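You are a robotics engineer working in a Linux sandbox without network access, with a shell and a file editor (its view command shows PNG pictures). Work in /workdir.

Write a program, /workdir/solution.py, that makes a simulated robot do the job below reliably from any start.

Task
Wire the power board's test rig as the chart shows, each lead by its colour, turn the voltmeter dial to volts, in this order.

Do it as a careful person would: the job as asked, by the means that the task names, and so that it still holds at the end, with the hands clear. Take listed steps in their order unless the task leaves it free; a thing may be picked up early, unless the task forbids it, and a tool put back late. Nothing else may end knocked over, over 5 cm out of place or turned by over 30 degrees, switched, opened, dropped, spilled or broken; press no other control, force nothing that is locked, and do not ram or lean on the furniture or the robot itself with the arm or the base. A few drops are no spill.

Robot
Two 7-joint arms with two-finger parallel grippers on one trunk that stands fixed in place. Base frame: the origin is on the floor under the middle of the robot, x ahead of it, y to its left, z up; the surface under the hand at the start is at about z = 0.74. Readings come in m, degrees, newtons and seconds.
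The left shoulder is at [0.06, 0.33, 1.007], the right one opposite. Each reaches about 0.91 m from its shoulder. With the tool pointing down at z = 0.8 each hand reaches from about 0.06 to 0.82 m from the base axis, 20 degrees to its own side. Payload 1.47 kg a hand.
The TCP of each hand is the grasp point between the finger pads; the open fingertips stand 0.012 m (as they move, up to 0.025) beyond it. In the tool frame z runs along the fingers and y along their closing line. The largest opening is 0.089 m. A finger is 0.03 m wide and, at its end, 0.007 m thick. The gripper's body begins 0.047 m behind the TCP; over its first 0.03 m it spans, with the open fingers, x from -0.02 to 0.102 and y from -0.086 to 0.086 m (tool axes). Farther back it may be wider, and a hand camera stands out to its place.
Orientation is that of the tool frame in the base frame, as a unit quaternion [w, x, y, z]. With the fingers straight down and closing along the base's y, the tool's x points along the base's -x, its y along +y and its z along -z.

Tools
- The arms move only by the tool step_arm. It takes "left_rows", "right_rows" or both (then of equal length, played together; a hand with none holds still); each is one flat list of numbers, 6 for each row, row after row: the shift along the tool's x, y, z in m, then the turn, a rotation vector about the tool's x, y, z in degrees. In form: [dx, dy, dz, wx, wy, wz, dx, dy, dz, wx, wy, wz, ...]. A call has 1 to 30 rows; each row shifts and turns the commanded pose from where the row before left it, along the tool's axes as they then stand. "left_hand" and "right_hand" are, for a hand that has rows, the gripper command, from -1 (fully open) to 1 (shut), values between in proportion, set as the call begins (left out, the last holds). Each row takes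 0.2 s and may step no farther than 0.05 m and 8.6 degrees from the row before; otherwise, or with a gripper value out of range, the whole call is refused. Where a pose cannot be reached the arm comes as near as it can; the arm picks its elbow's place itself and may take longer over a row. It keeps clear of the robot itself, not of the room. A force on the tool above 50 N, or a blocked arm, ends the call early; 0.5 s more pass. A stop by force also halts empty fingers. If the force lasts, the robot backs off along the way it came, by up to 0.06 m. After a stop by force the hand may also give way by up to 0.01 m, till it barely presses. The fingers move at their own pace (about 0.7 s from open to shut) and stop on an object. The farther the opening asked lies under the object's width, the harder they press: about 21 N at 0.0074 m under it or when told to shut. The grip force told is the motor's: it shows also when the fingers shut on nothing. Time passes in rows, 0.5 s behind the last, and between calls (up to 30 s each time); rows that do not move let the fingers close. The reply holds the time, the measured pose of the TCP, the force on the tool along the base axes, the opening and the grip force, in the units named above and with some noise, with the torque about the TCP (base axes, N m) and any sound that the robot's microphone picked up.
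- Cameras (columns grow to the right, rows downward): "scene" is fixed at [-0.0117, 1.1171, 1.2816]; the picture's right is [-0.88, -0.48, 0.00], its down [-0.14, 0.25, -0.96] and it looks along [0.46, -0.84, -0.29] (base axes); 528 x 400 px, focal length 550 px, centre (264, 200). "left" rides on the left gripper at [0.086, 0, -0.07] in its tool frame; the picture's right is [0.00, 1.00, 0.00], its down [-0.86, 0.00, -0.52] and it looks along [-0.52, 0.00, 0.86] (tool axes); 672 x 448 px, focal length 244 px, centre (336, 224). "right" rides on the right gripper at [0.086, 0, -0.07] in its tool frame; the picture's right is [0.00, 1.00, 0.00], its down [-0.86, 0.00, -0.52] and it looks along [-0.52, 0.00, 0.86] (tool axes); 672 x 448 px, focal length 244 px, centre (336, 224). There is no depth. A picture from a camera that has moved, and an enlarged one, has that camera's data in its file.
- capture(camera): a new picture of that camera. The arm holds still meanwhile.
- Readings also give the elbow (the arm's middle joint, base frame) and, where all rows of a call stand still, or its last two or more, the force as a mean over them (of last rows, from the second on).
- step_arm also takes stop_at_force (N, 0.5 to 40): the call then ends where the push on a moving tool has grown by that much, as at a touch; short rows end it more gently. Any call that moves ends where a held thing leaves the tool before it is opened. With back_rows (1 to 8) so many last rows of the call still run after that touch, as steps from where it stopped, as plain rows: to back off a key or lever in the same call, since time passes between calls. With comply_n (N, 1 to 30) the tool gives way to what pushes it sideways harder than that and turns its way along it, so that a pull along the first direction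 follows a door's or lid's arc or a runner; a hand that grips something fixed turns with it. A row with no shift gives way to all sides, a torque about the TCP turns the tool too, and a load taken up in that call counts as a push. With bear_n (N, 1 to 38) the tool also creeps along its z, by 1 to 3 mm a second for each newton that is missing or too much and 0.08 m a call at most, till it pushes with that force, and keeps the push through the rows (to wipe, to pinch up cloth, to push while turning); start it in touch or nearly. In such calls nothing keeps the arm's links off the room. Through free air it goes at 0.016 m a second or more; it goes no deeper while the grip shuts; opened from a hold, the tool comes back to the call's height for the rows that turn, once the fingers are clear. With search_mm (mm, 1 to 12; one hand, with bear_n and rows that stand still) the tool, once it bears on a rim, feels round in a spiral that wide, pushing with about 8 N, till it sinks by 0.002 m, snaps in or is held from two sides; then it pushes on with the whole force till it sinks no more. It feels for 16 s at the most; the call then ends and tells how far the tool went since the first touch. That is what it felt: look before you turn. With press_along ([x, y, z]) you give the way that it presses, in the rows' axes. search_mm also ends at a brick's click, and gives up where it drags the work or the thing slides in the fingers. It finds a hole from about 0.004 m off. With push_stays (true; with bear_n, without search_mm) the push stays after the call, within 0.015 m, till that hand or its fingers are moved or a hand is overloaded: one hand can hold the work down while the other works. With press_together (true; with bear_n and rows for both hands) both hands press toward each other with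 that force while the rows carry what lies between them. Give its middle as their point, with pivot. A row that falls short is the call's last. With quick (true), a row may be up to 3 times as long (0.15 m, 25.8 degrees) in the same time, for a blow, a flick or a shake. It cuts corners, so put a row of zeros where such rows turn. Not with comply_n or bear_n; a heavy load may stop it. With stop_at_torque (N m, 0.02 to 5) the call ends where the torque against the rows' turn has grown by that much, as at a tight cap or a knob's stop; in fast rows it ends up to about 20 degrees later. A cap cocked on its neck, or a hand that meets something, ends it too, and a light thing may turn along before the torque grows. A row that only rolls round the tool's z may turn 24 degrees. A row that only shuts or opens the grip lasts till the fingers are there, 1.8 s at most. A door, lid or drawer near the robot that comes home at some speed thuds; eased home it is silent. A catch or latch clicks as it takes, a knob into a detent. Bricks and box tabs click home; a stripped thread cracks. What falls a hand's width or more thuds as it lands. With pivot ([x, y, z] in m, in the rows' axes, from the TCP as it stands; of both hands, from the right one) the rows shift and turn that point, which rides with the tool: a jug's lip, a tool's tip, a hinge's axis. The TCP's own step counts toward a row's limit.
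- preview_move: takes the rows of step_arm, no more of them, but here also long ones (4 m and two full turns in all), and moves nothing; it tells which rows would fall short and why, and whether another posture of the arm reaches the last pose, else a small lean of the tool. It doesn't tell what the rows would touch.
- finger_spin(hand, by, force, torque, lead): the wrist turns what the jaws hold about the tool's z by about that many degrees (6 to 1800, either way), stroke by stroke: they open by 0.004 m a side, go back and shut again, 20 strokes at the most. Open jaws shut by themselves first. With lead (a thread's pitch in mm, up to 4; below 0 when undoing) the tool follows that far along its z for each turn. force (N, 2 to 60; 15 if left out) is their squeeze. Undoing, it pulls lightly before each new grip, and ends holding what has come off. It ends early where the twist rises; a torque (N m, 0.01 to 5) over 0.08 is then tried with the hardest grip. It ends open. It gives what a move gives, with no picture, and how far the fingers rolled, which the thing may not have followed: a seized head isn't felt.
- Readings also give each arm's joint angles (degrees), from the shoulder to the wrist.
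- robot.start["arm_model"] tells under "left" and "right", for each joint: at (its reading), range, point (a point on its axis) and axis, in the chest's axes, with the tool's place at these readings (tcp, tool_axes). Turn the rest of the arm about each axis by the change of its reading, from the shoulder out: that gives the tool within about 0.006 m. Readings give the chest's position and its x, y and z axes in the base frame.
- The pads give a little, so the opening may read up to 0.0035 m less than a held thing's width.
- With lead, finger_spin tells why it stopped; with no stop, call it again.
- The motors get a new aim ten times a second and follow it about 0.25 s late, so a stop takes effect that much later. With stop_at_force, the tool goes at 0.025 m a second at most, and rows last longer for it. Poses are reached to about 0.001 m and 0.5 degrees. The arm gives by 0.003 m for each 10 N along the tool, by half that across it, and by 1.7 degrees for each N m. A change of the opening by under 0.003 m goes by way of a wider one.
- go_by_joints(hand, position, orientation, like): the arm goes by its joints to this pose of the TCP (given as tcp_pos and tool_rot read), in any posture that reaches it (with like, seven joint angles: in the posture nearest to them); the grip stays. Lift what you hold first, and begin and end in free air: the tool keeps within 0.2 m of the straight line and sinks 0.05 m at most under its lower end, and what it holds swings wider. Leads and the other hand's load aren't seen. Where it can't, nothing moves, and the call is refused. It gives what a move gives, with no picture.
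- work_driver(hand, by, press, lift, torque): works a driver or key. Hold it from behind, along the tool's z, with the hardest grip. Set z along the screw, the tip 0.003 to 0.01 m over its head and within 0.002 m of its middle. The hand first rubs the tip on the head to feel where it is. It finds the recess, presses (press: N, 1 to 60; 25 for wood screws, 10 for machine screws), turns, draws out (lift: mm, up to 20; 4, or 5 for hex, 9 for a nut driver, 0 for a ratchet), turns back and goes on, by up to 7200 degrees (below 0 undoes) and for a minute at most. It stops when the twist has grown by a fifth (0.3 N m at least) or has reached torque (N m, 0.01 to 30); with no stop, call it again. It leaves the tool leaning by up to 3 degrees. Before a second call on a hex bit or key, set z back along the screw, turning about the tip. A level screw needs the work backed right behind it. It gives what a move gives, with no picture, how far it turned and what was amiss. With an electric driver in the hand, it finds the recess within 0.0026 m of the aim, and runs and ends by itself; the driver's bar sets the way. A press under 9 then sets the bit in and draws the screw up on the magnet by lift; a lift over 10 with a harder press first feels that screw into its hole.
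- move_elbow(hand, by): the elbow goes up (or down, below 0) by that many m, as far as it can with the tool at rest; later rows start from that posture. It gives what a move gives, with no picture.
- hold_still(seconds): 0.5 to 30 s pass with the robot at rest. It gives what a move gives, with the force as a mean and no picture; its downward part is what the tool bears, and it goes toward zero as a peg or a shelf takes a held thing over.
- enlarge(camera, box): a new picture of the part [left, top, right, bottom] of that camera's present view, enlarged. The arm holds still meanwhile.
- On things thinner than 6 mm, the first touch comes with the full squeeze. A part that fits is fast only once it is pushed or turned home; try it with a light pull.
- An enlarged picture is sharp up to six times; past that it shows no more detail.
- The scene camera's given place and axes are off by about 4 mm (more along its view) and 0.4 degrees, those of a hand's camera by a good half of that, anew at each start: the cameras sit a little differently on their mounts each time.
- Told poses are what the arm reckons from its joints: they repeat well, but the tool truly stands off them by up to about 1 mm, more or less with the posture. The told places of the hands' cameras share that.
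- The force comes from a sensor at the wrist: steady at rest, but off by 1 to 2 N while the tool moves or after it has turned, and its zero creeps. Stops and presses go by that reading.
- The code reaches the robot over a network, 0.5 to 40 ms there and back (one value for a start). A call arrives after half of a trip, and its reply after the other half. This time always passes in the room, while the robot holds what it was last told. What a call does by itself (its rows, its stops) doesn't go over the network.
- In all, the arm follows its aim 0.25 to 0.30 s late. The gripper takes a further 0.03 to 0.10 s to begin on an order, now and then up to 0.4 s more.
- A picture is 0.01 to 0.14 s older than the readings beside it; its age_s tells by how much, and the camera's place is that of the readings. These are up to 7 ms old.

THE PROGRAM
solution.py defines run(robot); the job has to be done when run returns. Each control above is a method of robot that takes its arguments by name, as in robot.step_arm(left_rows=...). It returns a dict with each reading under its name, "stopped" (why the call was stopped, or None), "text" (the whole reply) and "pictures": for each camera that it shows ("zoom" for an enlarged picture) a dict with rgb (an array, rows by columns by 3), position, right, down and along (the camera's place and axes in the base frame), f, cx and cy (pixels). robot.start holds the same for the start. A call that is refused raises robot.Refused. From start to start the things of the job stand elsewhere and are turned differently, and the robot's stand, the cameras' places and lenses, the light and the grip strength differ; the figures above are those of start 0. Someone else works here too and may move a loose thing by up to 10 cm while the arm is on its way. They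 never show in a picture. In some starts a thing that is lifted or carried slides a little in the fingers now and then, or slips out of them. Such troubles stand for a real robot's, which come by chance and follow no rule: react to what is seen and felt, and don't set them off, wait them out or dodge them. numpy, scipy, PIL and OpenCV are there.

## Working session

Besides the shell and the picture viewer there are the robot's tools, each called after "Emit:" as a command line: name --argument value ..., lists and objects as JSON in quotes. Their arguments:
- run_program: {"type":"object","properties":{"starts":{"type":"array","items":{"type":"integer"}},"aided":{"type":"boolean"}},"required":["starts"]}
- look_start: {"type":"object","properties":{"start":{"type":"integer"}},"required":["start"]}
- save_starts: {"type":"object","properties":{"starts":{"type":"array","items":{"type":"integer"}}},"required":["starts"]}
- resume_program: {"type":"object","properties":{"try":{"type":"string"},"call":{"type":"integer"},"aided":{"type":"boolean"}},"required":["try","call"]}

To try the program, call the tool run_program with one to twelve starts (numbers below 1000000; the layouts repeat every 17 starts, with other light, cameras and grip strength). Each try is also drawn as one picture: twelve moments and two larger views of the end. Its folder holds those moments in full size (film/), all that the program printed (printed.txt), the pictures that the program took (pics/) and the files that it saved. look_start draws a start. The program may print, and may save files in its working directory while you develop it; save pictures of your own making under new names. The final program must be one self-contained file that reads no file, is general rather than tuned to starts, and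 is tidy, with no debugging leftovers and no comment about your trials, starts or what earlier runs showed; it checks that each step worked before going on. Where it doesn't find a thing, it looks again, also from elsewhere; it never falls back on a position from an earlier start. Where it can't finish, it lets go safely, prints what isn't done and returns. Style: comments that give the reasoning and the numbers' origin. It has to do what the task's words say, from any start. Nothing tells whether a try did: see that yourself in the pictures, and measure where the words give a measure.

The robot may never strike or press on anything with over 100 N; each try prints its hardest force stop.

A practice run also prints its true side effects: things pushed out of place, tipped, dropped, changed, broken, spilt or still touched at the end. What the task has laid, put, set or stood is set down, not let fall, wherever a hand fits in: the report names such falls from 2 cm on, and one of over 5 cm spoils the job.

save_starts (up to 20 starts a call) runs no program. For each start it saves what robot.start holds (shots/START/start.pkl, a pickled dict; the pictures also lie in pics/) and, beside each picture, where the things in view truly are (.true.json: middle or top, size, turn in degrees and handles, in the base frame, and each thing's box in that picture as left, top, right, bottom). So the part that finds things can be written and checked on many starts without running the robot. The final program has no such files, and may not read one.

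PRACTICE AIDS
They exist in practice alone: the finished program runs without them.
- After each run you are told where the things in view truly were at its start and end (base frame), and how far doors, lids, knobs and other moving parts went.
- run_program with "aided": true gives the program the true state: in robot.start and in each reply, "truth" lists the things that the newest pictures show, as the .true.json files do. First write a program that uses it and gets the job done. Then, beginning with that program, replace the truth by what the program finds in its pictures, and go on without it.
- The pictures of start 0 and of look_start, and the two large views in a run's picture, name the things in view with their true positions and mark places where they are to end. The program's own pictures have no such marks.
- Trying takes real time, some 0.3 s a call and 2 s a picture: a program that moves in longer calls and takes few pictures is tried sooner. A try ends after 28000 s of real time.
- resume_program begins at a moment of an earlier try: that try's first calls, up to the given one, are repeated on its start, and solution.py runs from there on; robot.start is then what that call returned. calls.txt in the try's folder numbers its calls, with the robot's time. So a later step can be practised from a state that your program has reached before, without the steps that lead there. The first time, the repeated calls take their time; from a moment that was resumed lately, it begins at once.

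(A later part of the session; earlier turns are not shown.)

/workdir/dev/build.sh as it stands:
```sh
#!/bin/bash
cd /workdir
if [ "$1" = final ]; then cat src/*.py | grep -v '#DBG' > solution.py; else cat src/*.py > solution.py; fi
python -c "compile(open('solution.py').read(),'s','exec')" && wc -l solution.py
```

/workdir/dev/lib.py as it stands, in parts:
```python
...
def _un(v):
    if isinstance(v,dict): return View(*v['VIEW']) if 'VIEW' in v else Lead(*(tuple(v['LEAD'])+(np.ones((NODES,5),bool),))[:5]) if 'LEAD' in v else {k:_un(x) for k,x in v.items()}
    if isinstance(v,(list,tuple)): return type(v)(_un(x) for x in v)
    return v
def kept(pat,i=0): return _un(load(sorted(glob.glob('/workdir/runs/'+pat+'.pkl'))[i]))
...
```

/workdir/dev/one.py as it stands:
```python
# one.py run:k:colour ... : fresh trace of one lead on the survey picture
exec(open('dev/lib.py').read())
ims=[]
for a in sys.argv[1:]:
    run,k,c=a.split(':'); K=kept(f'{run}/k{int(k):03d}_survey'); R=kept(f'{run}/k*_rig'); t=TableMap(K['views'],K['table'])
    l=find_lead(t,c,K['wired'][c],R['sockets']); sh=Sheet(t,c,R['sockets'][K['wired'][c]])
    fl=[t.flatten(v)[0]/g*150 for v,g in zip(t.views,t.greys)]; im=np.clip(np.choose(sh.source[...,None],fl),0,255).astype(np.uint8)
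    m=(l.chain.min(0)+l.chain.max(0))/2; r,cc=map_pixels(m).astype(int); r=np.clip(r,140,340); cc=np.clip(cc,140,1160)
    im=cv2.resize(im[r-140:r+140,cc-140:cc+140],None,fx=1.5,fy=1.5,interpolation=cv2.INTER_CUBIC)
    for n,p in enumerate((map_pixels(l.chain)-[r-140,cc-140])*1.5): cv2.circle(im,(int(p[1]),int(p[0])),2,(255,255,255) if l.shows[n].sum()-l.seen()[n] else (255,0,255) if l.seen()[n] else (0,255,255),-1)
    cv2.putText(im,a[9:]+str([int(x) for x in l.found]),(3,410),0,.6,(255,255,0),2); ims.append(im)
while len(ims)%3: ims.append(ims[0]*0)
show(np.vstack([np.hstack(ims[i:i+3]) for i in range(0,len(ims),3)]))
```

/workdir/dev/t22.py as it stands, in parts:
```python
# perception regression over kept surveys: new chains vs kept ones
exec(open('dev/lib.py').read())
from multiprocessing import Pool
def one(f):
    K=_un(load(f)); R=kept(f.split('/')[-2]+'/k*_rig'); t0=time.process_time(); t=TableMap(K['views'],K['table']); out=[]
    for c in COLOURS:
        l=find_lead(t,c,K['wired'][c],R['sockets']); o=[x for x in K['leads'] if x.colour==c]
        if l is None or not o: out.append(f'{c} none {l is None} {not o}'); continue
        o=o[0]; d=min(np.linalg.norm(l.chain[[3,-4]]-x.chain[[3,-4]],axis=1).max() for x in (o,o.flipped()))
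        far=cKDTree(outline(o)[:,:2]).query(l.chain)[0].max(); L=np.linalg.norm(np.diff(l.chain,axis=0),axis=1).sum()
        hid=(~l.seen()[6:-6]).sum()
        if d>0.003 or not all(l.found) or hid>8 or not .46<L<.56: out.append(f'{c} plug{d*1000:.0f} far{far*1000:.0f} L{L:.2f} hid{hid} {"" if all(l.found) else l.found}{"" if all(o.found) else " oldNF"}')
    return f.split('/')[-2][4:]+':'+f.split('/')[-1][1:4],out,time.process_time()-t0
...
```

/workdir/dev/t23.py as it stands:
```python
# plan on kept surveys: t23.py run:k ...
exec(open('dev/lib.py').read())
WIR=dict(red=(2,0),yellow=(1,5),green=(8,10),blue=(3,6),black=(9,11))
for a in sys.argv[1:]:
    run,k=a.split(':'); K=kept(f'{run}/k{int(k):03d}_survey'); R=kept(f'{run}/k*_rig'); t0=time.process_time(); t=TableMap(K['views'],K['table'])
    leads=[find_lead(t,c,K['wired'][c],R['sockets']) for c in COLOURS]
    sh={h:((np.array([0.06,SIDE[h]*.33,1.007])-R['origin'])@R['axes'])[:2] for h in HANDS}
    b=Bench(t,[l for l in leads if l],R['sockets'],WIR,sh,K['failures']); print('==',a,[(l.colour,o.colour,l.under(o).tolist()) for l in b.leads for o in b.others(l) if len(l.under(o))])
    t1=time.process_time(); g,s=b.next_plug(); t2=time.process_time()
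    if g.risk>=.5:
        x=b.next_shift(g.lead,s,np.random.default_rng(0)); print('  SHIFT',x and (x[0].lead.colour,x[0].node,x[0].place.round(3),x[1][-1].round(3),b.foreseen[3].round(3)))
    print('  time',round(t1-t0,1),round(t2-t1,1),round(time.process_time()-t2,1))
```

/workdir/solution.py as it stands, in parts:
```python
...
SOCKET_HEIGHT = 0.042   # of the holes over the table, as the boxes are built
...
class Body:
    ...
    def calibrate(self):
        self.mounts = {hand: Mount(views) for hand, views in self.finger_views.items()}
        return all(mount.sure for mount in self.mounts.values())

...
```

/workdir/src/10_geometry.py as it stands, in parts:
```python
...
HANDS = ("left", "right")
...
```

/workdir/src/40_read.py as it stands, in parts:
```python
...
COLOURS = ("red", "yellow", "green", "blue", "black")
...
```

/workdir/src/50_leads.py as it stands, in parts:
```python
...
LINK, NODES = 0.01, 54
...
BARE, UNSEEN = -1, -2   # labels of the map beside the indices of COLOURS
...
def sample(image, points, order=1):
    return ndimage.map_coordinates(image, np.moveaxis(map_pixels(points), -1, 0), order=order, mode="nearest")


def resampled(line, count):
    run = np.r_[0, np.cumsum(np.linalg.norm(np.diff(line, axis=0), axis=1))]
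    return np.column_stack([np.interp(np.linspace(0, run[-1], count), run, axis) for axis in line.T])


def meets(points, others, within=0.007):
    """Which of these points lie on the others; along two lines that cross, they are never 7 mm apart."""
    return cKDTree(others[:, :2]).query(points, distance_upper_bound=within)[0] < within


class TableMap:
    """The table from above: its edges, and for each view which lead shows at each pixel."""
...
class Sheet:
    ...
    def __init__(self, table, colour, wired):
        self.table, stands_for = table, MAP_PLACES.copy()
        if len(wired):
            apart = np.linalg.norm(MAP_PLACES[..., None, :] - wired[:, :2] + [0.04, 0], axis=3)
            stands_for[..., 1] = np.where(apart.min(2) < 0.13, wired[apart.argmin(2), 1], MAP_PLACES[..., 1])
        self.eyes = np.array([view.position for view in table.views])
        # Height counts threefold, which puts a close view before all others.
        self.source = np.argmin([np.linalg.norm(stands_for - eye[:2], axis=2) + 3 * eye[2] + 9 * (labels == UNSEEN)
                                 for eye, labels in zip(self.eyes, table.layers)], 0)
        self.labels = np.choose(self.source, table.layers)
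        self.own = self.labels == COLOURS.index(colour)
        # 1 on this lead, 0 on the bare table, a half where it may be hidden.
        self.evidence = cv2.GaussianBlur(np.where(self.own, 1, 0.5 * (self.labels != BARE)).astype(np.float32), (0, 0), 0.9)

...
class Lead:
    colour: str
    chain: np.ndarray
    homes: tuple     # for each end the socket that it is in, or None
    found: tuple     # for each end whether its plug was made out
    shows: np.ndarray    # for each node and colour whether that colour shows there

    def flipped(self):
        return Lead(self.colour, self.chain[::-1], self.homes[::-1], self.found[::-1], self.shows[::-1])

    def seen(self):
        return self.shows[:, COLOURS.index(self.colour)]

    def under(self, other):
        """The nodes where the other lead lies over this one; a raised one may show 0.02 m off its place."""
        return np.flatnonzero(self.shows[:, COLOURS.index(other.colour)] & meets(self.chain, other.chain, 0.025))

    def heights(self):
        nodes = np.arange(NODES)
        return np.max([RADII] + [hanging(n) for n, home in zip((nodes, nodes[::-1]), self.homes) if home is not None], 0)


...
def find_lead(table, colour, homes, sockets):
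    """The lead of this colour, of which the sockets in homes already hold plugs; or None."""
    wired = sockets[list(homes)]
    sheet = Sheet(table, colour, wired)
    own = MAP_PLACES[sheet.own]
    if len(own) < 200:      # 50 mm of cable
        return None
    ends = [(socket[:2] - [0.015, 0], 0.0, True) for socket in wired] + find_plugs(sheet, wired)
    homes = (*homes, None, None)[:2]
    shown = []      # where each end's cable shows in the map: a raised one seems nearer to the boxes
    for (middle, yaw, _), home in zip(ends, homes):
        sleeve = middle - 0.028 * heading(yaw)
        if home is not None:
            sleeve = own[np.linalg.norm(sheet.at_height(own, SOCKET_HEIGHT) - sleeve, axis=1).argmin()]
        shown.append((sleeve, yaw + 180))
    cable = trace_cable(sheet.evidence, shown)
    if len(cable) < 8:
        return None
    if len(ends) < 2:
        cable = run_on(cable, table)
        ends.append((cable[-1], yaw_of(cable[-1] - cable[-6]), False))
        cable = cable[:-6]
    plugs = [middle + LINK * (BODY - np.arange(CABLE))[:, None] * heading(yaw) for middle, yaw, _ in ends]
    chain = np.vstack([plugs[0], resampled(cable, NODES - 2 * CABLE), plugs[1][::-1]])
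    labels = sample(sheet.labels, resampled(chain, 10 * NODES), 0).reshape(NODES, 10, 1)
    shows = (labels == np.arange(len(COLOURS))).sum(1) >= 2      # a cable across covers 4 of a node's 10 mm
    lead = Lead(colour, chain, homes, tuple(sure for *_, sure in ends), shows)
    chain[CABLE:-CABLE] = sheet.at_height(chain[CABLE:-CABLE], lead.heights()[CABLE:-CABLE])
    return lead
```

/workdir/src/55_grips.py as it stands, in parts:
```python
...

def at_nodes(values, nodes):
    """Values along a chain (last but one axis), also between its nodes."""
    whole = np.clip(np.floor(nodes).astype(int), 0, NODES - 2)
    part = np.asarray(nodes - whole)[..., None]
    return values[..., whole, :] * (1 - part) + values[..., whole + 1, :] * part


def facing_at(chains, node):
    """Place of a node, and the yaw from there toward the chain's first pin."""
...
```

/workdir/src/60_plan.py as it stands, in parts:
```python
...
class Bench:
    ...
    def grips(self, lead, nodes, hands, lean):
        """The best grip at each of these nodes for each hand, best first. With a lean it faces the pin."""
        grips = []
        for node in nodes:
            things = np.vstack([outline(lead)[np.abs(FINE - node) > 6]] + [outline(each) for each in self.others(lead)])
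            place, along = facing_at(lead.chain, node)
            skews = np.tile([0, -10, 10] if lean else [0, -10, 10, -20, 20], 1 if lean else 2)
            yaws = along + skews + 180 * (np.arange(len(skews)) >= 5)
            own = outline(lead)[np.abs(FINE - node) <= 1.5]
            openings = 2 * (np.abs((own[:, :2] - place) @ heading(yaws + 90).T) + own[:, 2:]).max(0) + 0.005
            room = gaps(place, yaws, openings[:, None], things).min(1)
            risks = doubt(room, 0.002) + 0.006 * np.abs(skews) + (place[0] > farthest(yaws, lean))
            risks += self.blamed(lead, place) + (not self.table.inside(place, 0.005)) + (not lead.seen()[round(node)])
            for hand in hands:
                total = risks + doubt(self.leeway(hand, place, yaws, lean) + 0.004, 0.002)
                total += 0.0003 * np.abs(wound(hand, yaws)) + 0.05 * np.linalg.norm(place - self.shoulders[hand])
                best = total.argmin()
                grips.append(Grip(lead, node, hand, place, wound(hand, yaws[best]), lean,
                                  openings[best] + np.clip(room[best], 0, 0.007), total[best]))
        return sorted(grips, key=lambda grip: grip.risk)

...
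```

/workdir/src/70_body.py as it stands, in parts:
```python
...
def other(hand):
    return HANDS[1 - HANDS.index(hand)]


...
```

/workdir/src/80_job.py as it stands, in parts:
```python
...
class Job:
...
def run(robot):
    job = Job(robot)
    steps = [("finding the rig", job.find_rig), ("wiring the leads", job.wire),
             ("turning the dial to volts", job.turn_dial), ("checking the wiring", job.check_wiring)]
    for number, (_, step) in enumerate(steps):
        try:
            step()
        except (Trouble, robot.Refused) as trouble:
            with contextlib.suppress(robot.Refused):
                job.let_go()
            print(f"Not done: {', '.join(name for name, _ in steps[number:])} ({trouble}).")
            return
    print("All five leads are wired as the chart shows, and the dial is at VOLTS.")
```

View /tmp/a.png

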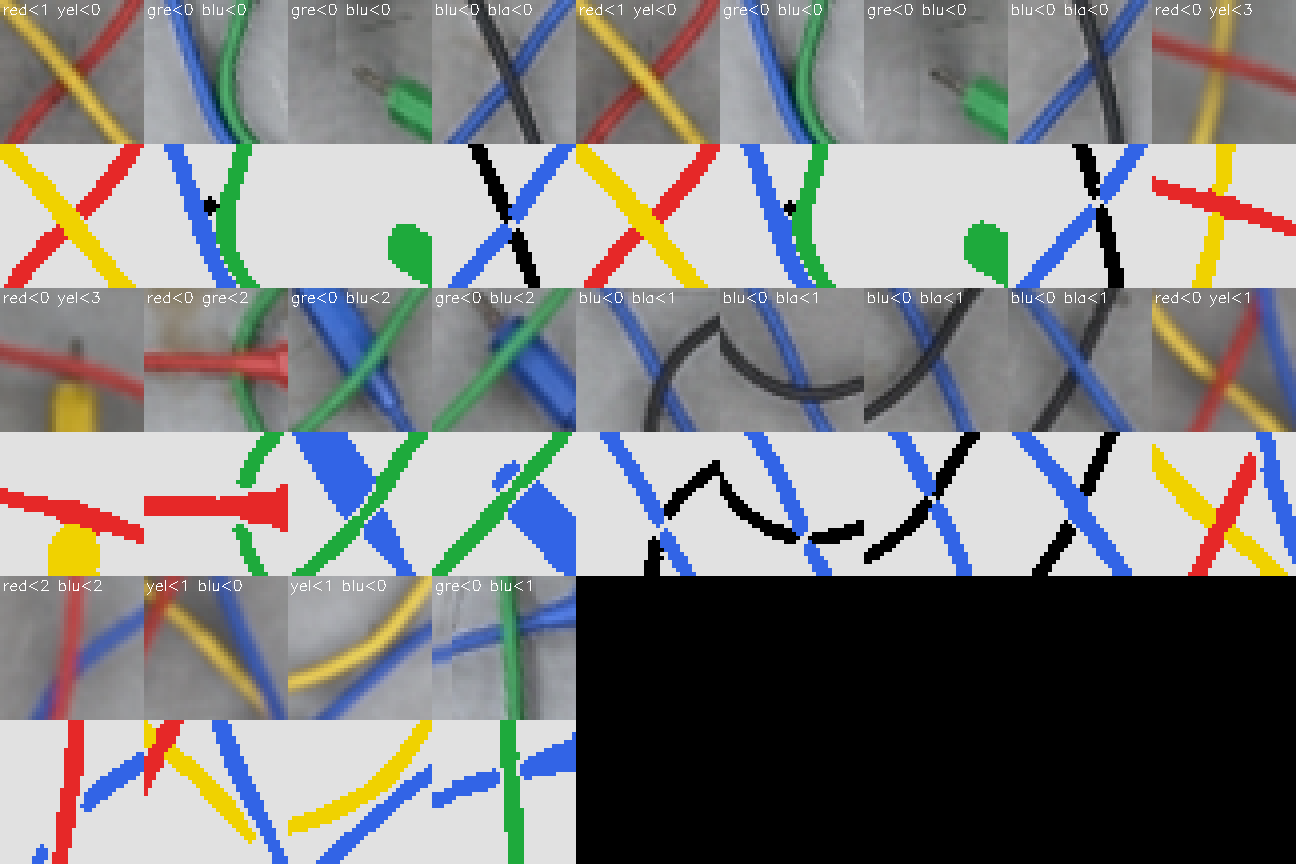

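```bash
cd /workdir && export OMP_NUM_THREADS=1 && cat > dev/sub.py <<'E'
def sub(p, *pairs):
    s=open(p).read()
    for a,b in zip(pairs[::2],pairs[1::2]):
        assert s.count(a)==1,(p,a,s.count(a))
        s=s.replace(a,b)
    open(p,'w').write(s)
E
python - <<'E'
exec(open('dev/sub.py').read())
sub('src/50_leads.py',
'''        self.labels = np.choose(self.source, table.layers)
        self.own = self.labels == COLOURS.index(colour)''','''        labels = np.choose(self.source, table.layers)
        self.own = labels == COLOURS.index(colour)''','0.5 * (self.labels != BARE)','0.5 * (labels != BARE)',
'for each node and colour whether that colour shows there','for each node the least evidence along its 10 mm',
'''    def seen(self):
        return self.shows[:, COLOURS.index(self.colour)]

''','',
'''        """The nodes where the other lead lies over this one; a raised one may show 0.02 m off its place."""
        return np.flatnonzero(self.shows[:, COLOURS.index(other.colour)] & meets(self.chain, other.chain, 0.025))
''','''        """The nodes where the other lead crosses and this one's colour breaks off, or it is the lower one."""
        raised = other.chain[other.heights() > 0.01]
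        lower = (self.heights() < 0.007) & (meets(self.chain, raised, 0.008) if len(raised) else False)
        return np.flatnonzero(lower | (self.shows < 0.7) & meets(self.chain, other.chain, 0.009))
''',
'''    labels = sample(sheet.labels, resampled(chain, 10 * NODES), 0).reshape(NODES, 10, 1)
    shows = (labels == np.arange(len(COLOURS))).sum(1) >= 2      # a cable across covers 4 of a node's 10 mm
''','''    shows = sample(sheet.evidence, at_nodes(chain, np.arange(NODES)[:, None] + np.linspace(-0.5, 0.5, 11))).min(1)
''')
a='''def at_nodes(values, nodes):
    """Values along a chain (last but one axis), also between its nodes."""
    whole = np.clip(np.floor(nodes).astype(int), 0, NODES - 2)
    part = np.asarray(nodes - whole)[..., None]
    return values[..., whole, :] * (1 - part) + values[..., whole + 1, :] * part


'''
sub('src/55_grips.py',a,''); sub('src/50_leads.py','def meets(',a+'def meets(')
sub('src/60_plan.py','(not lead.seen()[round(node)])','(lead.shows[round(node)] < 0.55)')
sub('dev/lib.py',"(np.ones((NODES,5),bool),)","(np.ones(NODES),)")
sub('dev/t22.py',"~l.seen()[6:-6]","l.shows[6:-6]<.55")
sub('dev/one.py',"(255,255,255) if l.shows[n].sum()-l.seen()[n] else (255,0,255) if l.seen()[n] else (0,255,255)","(255,0,255) if l.shows[n]>.55 else (0,255,255)")
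E
cat > /tmp/t.py <<'E'
exec(open('dev/lib.py').read())
for run,k in (('012_start22',35),('012_start22',32),('012_start21',18),('012_start19',39),('012_start25',15),('010_start16',36),('012_start23',15)):
    K=kept(f'{run}/k{k:03d}_survey'); R=kept(f'{run}/k*_rig'); t=TableMap(K['views'],K['table'])
    leads=[find_lead(t,c,K['wired'][c],R['sockets']) for c in COLOURS]
    free=np.concatenate([l.shows[7:-7][~meets(l.chain,np.vstack([o.chain for o in leads if o is not l]),0.015)[7:-7]] for l in leads])
    print(run,k,'free',np.round(np.percentile(free,[2,5,10,25,50]),2),[(l.colour,o.colour,l.under(o).tolist(),l.shows[l.under(o)].min().round(2).item()) for l in leads for o in leads if o is not l and len(l.under(o))])
E
python /tmp/t.py
```

```text
012_start22 35 free [0.81 0.83 0.86 0.89 0.93] [('red', 'yellow', [15], 0.5), ('green', 'blue', [52, 53], 0.0), ('blue', 'green', [4, 5], 0.0), ('blue', 'black', [39], 0.38999998569488525), ('black', 'blue', [18, 19], 0.3100000023841858)]
012_start22 32 free [0.78 0.84 0.87 0.9  0.93] [('red', 'yellow', [15], 0.5), ('green', 'blue', [52, 53], 0.0), ('blue', 'green', [4, 5], 0.0), ('blue', 'black', [38, 39], 0.2199999988079071), ('black', 'blue', [19], 0.25)]
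012_start21 18 free [0.82 0.85 0.86 0.88 0.92] [('red', 'yellow', [14], 0.9399999976158142), ('yellow', 'red', [52], 0.009999999776482582), ('green', 'red', [15, 16], 0.3100000023841858), ('blue', 'green', [4, 51, 52], 0.0), ('blue', 'black', [11, 12, 17, 36], 0.33000001311302185), ('black', 'blue', [18, 24, 25, 30, 31, 37], 0.1899999976158142)]
012_start19 39 free [0.73 0.83 0.86 0.89 0.92] [('red', 'blue', [15, 16, 17], 0.019999999552965164), ('yellow', 'red', [18], 0.5400000214576721), ('yellow', 'blue', [21, 22, 23, 24], 0.009999999776482582), ('blue', 'red', [13, 14, 15], 0.15000000596046448), ('blue', 'green', [46, 47], 0.38999998569488525)]
012_start25 15 free [0.81 0.82 0.85 0.88 0.92] [('yellow', 'red', [39], 0.49000000953674316), ('green', 'blue', [10, 11], 0.5), ('blue', 'green', [12, 13, 49, 50, 51], 0.28999999165534973), ('blue', 'black', [32, 40, 41], 0.4699999988079071), ('black', 'blue', [19, 33], 0.3100000023841858)]
010_start16 36 free [0.   0.11 0.87 0.9  0.94] [('red', 'yellow', [18, 19, 36, 37], 0.47999998927116394), ('red', 'blue', [15, 16], 0.9599999785423279), ('yellow', 'red', [14, 29, 30], 0.25), ('blue', 'yellow', [15, 16], 0.3100000023841858), ('blue', 'black', [50, 51, 52, 53], 0.0), ('black', 'green', [12, 35, 36, 41, 42, 43, 45, 46, 47, 48, 49], 0.0), ('black', 'blue', [16, 17, 18, 23], 0.23999999463558197)]
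012_start23 15 free [0.5  0.64 0.88 0.92 0.94] [('yellow', 'red', [14], 0.5299999713897705), ('green', 'blue', [8, 9, 48, 49], 0.30000001192092896)]
```

```bash
cd /workdir && export OMP_NUM_THREADS=1 && python - <<'E'
exec(open('dev/sub.py').read())
sub('src/50_leads.py',
'''        """The nodes where the other lead crosses and this one's colour breaks off, or it is the lower one."""
        raised = other.chain[other.heights() > 0.01]
        lower = (self.heights() < 0.007) & (meets(self.chain, raised, 0.008) if len(raised) else False)
        return np.flatnonzero(lower | (self.shows < 0.7) & meets(self.chain, other.chain, 0.009))
''','''        """The nodes where this lead's colour breaks off at the other one; pins and wired plugs don't count."""
        broken = (self.shows < 0.7) & (self.heights() < 0.035)      # a clear cable has 0.8, a crossed one 0.5
        return np.flatnonzero((broken & meets(self.chain, other.chain, 0.013))[2:-2]) + 2
''')
E
python dev/t23.py 012_start22:32 012_start22:35 012_start22:44 012_start22:50 012_start21:18 012_start21:36; sh dev/build.sh; grep -n "keep k044_survey" -B3 runs/012_start22/log.txt | cut -c1-100
```

```text
== 012_start22:32 [('red', 'yellow', [15]), ('blue', 'black', [38, 39]), ('black', 'blue', [19])]
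  plan [('black', 11, 0.04, 2.16), ('blue', 3, 1.05, 2.22), ('green', 10, 1.11, 2.8)]
  time 3.1 0.1 0.0
== 012_start22:35 [('red', 'yellow', [15]), ('blue', 'black', [39]), ('black', 'blue', [18, 19])]
  plan [('blue', 3, 1.05, 2.19), ('green', 10, 1.11, 2.81)]
  shifts [('blue', 3.6, 'r', 0.04, -0.53), ('blue', 17, 'r', 0.19, -0.36), ('blue', 17, 'l', 0.2, -0.31), ('blue', 9, 'r', 0.04, -0.08), ('black', 22, 'l', 0.04, 0.05)]
  SHIFT ('blue', 3.6, array([-0.07 , -0.238]), array([ -0.122,  -0.19 , -50.099]), array([-0.118, -0.196]))
  time 2.7 0.1 2.6
== 012_start22:44 [('red', 'yellow', [15])]
  plan [('blue', 3, 1.06, 1.05), ('black', 9, 3.07, 1.63)]
  shifts [('blue', 3.6, 'r', 0.05, -0.58), ('blue', 3.6, 'l', 0.06, -0.58), ('blue', 9, 'r', 0.05, -0.56), ('blue', 9, 'l', 0.05, -0.56)]
  SHIFT ('blue', 3.6, array([-0.232, -0.137]), array([ -0.211,  -0.113, -36.328]), array([-0.205, -0.122]))
  time 2.1 0.1 1.5
== 012_start22:50 [('red', 'yellow', [15])]
  plan [('blue', 3, 1.06, 1.05), ('black', 9, 3.07, 1.64)]
  shifts [('blue', 3.6, 'r', 0.05, -0.56), ('blue', 3.6, 'l', 0.06, -0.56), ('blue', 9, 'r', 0.05, -0.54), ('blue', 9, 'l', 0.05, -0.54)]
  SHIFT ('blue', 3.6, array([-0.232, -0.138]), array([ -0.21 ,  -0.114, -36.328]), array([-0.204, -0.122]))
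  time 2.3 0.1 1.3
== 012_start21:18 [('yellow', 'red', [10]), ('green', 'red', [15, 16]), ('blue', 'green', [4, 51]), ('blue', 'black', [11, 12, 17, 36]), ('black', 'blue', [18, 19, 24, 25, 30, 31, 37])]
  plan [('blue', 6, 0.05, 2.75), ('blue', 3, 0.05, 2.83), ('red', 2, 2.03, 3.35), ('yellow', 5, 0.02, 3.35)]
  time 2.3 0.3 0.0
== 012_start21:36 [('red', 'yellow', [19, 20]), ('yellow', 'red', [13, 14, 30, 31]), ('green', 'blue', [14, 15]), ('blue', 'green', [21, 38, 39]), ('blue', 'black', [26, 27]), ('black', 'blue', [27, 28, 29, 30])]
  plan [('blue', 3, 1.73, 1.38), ('black', 9, 0.04, 2.6)]
  shifts [('blue', 17, 'l', 0.04, -0.85), ('blue', 17, 'r', 0.03, -0.67), ('blue', 23, 'r', 0.04, -0.61), ('blue', 23, 'l', 0.05, -0.6), ('black', 38, 'r', 0.04, -0.15)]
  SHIFT ('blue', 17, array([-0.174, -0.077]), array([-3.010e-01,  9.000e-03,  8.241e+01]), array([-0.178,  0.005]))
  time 2.3 0.0 3.8
1644 solution.py
388-  650.3 r [ -49.4 -240.2  210. ] yaw 0 F[-0.1, 0.2, 0.2] o31.6 j7 -136 
389-  652.4 l [-189.8  209.3  390.6] yaw -0 F[0.2, -0.1, 0.1] o31.6 j7 -146 
390-  652.4 r [-189.8 -210.1  391. ] yaw 0 F[0.0, 0.2, 0.1] o31.6 j7 -132 
391:keep k044_survey
```

```bash
cd /workdir && python - <<'E'
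exec(open('dev/sub.py').read())
sub('src/80_job.py','''    job = Job(robot)
''','''    if robot.start["time"] > 5: r = dict(robot.step_arm(left_rows=[0] * 30, right_rows=[0] * 30, left_hand=-1, right_hand=-1)); r["pictures"] = {h: robot.capture(camera=h)["pictures"][h] for h in HANDS}; robot.start = r  #DBG
    job = Job(robot)
''')
E
sh dev/build.sh; grep " 652.4 s" runs/012_start22/calls.txt
```

```text
1645 solution.py
304 652.4 s step_arm
```

Emit:
resume_program --try "012_start22" --call 304

```text
start 22: the program ran to its end; ended at 697 s after 38 calls; force stops 0; side effects: none; picture: runs/014_start22/film.png
truly, at the start (base frame, m): red test lead middle [0.519, 0.141, 0.743]; red test plug middle [0.644, 0.178, 0.746], turned 94.0 degrees; red test plug middle [0.648, 0.122, 0.746], turned 94.0 degrees; yellow test lead middle [0.408, 0.246, 0.742]; yellow test plug middle [0.53, 0.292, 0.746], turned 99.0 degrees; yellow test plug middle [0.538, 0.237, 0.746], turned 99.0 degrees; blue test lead middle [0.511, -0.184, 0.743]; blue test plug middle [0.64, -0.162, 0.746], turned 88.0 degrees; blue test plug middle [0.637, -0.217, 0.746], turned 88.0 degrees; green test lead middle [0.474, -0.041, 0.743]; green test plug middle [0.58, 0.035, 0.746], turned 114.0 degrees; green test plug middle [0.602, -0.016, 0.746], turned 114.0 degrees; black test lead middle [0.474, -0.35, 0.743]; black test plug middle [0.591, -0.292, 0.746], turned 104.0 degrees; black test plug middle [0.605, -0.346, 0.746], turned 104.0 degrees; voltmeter dial middle [0.735, -0.285, 0.848], turned to 0.0 degrees (shut 0.0, open 120.0)
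truly, at the end (base frame, m): red test lead middle [0.574, 0.303, 0.76]; red test plug middle [0.683, 0.241, 0.782], turned 90.0 degrees; red test plug middle [0.683, 0.376, 0.782], turned 91.0 degrees; yellow test lead middle [0.575, 0.195, 0.762]; yellow test plug middle [0.683, 0.324, 0.782], turned 90.0 degrees; yellow test plug middle [0.683, 0.067, 0.782], turned 90.0 degrees; blue test plug middle [0.683, 0.021, 0.782], turned 90.0 degrees; blue test plug middle [0.462, -0.114, 0.746], turned -1.0 degrees; green test lead middle [0.584, -0.16, 0.766]; green test plug middle [0.683, -0.071, 0.782], turned 90.0 degrees; green test plug middle [0.683, -0.208, 0.782], turned 90.0 degrees; black test lead middle [0.464, -0.207, 0.755]; black test plug middle [0.682, -0.259, 0.782], turned 89.0 degrees; voltmeter dial middle [0.735, -0.285, 0.848], turned to 0.0 degrees (shut 0.0, open 120.0)
truly, parts that move: voltmeter dial turns from 0 (shut) to 120 (open) degrees: 0 at the start, 0 to 0 on the way, 0 at the end
Not done: finding the rig, wiring the leads, turning the dial to volts, checking the wiring (the sockets couldn't be measured).
```

```bash
cd /workdir && cat src/20_calibrate.py | sed -n 1,60p && sed -i '/robot.start\["time"\] > 5: self.entered/d' src/80_job.py && cat > dev/resume.py <<'E'
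# resume.py run : build solution.py with the rig of that run injected (practice only)
import os; os.system('sh dev/build.sh')
exec(open('dev/lib.py').read())
R=kept(sys.argv[1]+'/k*_rig'); A=lambda v:f'np.array({np.asarray(v).tolist()})'
open('solution.py','a').write(f'''
def _rig(self):
    b=self.body; b.calibrate()
    b.mounts["left"].error={A(R['errors']['left'])}; b.mounts["right"].error={A(R['errors']['right'])}
    b.origin={A(R['origin'])}; b.axes={A(R['axes'])}; self.sockets={A(R['sockets'])}
    self.level=self.sockets[:,2].mean(); self.table=self.level-SOCKET_HEIGHT; self.entered={{0,1,2,3,5,6,8,9,10,11}}
Job.find_rig=_rig
Job.read_wiring=lambda self: dict(red=(2,0),yellow=(1,5),green=(8,10),blue=(3,6),black=(9,11))
Job.turn_dial=lambda self: None
''')
E
python dev/resume.py 012_start22
```

```text
# ---------------------------------------------------------------- camera mounts

# Straight edges of the wide open +y finger that the hand's camera sees against the background, in
# the tool frame, as measured on the gripper: its end, the pad's end, the pad's far side, its back.
FINGER_EDGES = np.array([
    [[0.01387, 0.05190, 0.01174], [0.01387, 0.04790, 0.01174]],
    [[0.00900, 0.04458, 0.01042], [-0.01100, 0.04458, 0.01042]],
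    [[-0.01404, 0.04442, 0.00600], [-0.01404, 0.04442, -0.02200]],
    [[0.01387, 0.05305, -0.00400], [0.01387, 0.05305, 0.00900]]])
MOUNT_SPREAD = np.array([0.004] * 3 + [np.radians(0.2)] * 3)    # how far a camera may sit off


class Mount:
    """How a hand's camera sits off its told place, from views of its own fingers (tool frame).

    The fingers are black, so the brightest of several pictures shows them on a clean ground."""

    def __init__(self, views):
        grey = np.max([v.rgb.max(2) for v in views], 0).astype(float)
        self.told = View(grey, np.mean([v.position for v in views], 0), views[0].axes, views[0].lens)
        edges = np.concatenate([FINGER_EDGES, FINGER_EDGES[:, ::-1] * [1, -1, 1]])
        self.points = np.linspace(edges[:, 0], edges[:, 1], 10, axis=1).reshape(-1, 3)
        along = unit(self.told.project(edges[:, 1]) - self.told.project(edges[:, 0]))
        self.outward = out = np.repeat(along[:, ::-1] * [-1, 1], 10, axis=0)

        def brightness(pixels):
            return ndimage.map_coordinates(grey, [pixels[..., 1], pixels[..., 0]], order=1, mode="nearest")

        # A first shift: the one that puts dark inside the outline and bright outside it.
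        shifts = np.array(list(itertools.product(np.arange(-0.014, 0.0141, 0.001), repeat=3)))
        pixels = self.told.project(self.points - (shifts @ self.told.axes)[:, None])
        contrast = np.log((brightness(pixels + 2 * out) + 20) / (brightness(pixels - 2 * out) + 20))
        self.error = np.r_[shifts[contrast.mean(1).argmax()], 0, 0, 0]
        for reach in (4.0, 2.5):
            pixels, steps = self.camera().project(self.points), np.linspace(-reach, reach, 33)
            rise = np.diff(brightness(pixels[:, None] + steps[:, None] * out[:, None]), axis=1)
            rise = np.maximum(rise, 0) ** 3 + 1e-9
            self.found = pixels + out * (rise @ (steps[1:] + steps[:-1]) / 2 / rise.sum(1))[:, None]
            fit = optimize.least_squares(self.misfit, self.error, x_scale=MOUNT_SPREAD, loss="soft_l1")
            self.error = fit.x
        self.sure = np.median(np.abs(fit.fun)) < 0.6

    def camera(self):
        return self.told.remounted(self.error)

    def misfit(self, error):
        off = ((self.told.remounted(error).project(self.points) - self.found) * self.outward).sum(1)
        # Blur and gamma move all edges outward alike, and the ten points of an edge share its error.
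        return np.r_[(off - np.median(off)) / 0.7, error / MOUNT_SPREAD]
1644 solution.py
```

Emit:
resume_program --try "012_start22" --call 304

```text
start 22: the program ran to its end; ended at 1064 s after 214 calls; force stops 0; side effects: none; picture: runs/015_start22/film.png
truly, at the start (base frame, m): red test lead middle [0.519, 0.141, 0.743]; red test plug middle [0.644, 0.178, 0.746], turned 94.0 degrees; red test plug middle [0.648, 0.122, 0.746], turned 94.0 degrees; yellow test lead middle [0.408, 0.246, 0.742]; yellow test plug middle [0.53, 0.292, 0.746], turned 99.0 degrees; yellow test plug middle [0.538, 0.237, 0.746], turned 99.0 degrees; blue test lead middle [0.511, -0.184, 0.743]; blue test plug middle [0.64, -0.162, 0.746], turned 88.0 degrees; blue test plug middle [0.637, -0.217, 0.746], turned 88.0 degrees; green test lead middle [0.474, -0.041, 0.743]; green test plug middle [0.58, 0.035, 0.746], turned 114.0 degrees; green test plug middle [0.602, -0.016, 0.746], turned 114.0 degrees; black test lead middle [0.474, -0.35, 0.743]; black test plug middle [0.591, -0.292, 0.746], turned 104.0 degrees; black test plug middle [0.605, -0.346, 0.746], turned 104.0 degrees; voltmeter dial middle [0.735, -0.285, 0.848], turned to 0.0 degrees (shut 0.0, open 120.0)
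truly, at the end (base frame, m): red test lead middle [0.574, 0.303, 0.76]; red test plug middle [0.683, 0.241, 0.782], turned 90.0 degrees; red test plug middle [0.683, 0.376, 0.782], turned 91.0 degrees; yellow test lead middle [0.575, 0.194, 0.762]; yellow test plug middle [0.683, 0.324, 0.782], turned 90.0 degrees; yellow test plug middle [0.683, 0.067, 0.782], turned 90.0 degrees; blue test lead middle [0.585, 0.113, 0.763]; blue test plug middle [0.683, 0.021, 0.782], turned 90.0 degrees; blue test plug middle [0.683, 0.195, 0.782], turned 90.0 degrees; green test lead middle [0.585, -0.158, 0.766]; green test plug middle [0.683, -0.071, 0.782], turned 90.0 degrees; green test plug middle [0.683, -0.208, 0.782], turned 90.0 degrees; black test lead middle [0.576, -0.167, 0.765]; black test plug middle [0.683, -0.117, 0.782], turned 90.0 degrees; black test plug middle [0.683, -0.26, 0.782], turned 90.0 degrees; voltmeter dial middle [0.735, -0.285, 0.848], turned to 0.0 degrees (shut 0.0, open 120.0)
truly, parts that move: voltmeter dial turns from 0 (shut) to 120 (open) degrees: 0 at the start, 0 to 0 on the way, 0 at the end
All five leads are wired as the chart shows, and the dial is at VOLTS.
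```

```bash
cd /workdir && python dev/sum.py '015_*' | cut -c1-170; sh dev/build.sh
```

```text
== 015_start22
k001 n8 [('black', (True, False))] 5 blu3l y-90 r1.06 S:blue 3.6 right [-232. -138.] -90 [-211. -114. -36.] t-0.3 t-0.1
k004 n8 [('black', (True, False))] 5 blu3l y-60 r0.11 t-0.2 [-5.1 -0.3 2.5] 
k007 n9 [('black', (True, False))] 5 bla9r y-180 r3.07 S:black 14 left [-329. -204.] -30 [-190. -197. -29.] t0.2 t1.4 FAIL shift cut short
k010 n9 [('black', (True, False))] 5 bla9r y-180 r3.07 S:black 14 right [-331. -225.] -35 [-195. -124. 9.] t-0.2 t-0.8
k013 n9 bla9r y-162 r0.07 t-0.1 [-2.1 -0.2 1.4] 
k016 n10 p0 0.1 p1 0.0 p2 0.6 p3 -0.0 p5 -0.4 p6 -0.3 p8 0.5 p9 0.7 p10 0.7 p11 0.6
k017 n10
k018 n10
All five leads are wired as the chart shows, and the dial is at VOLTS.

1644 solution.py
```

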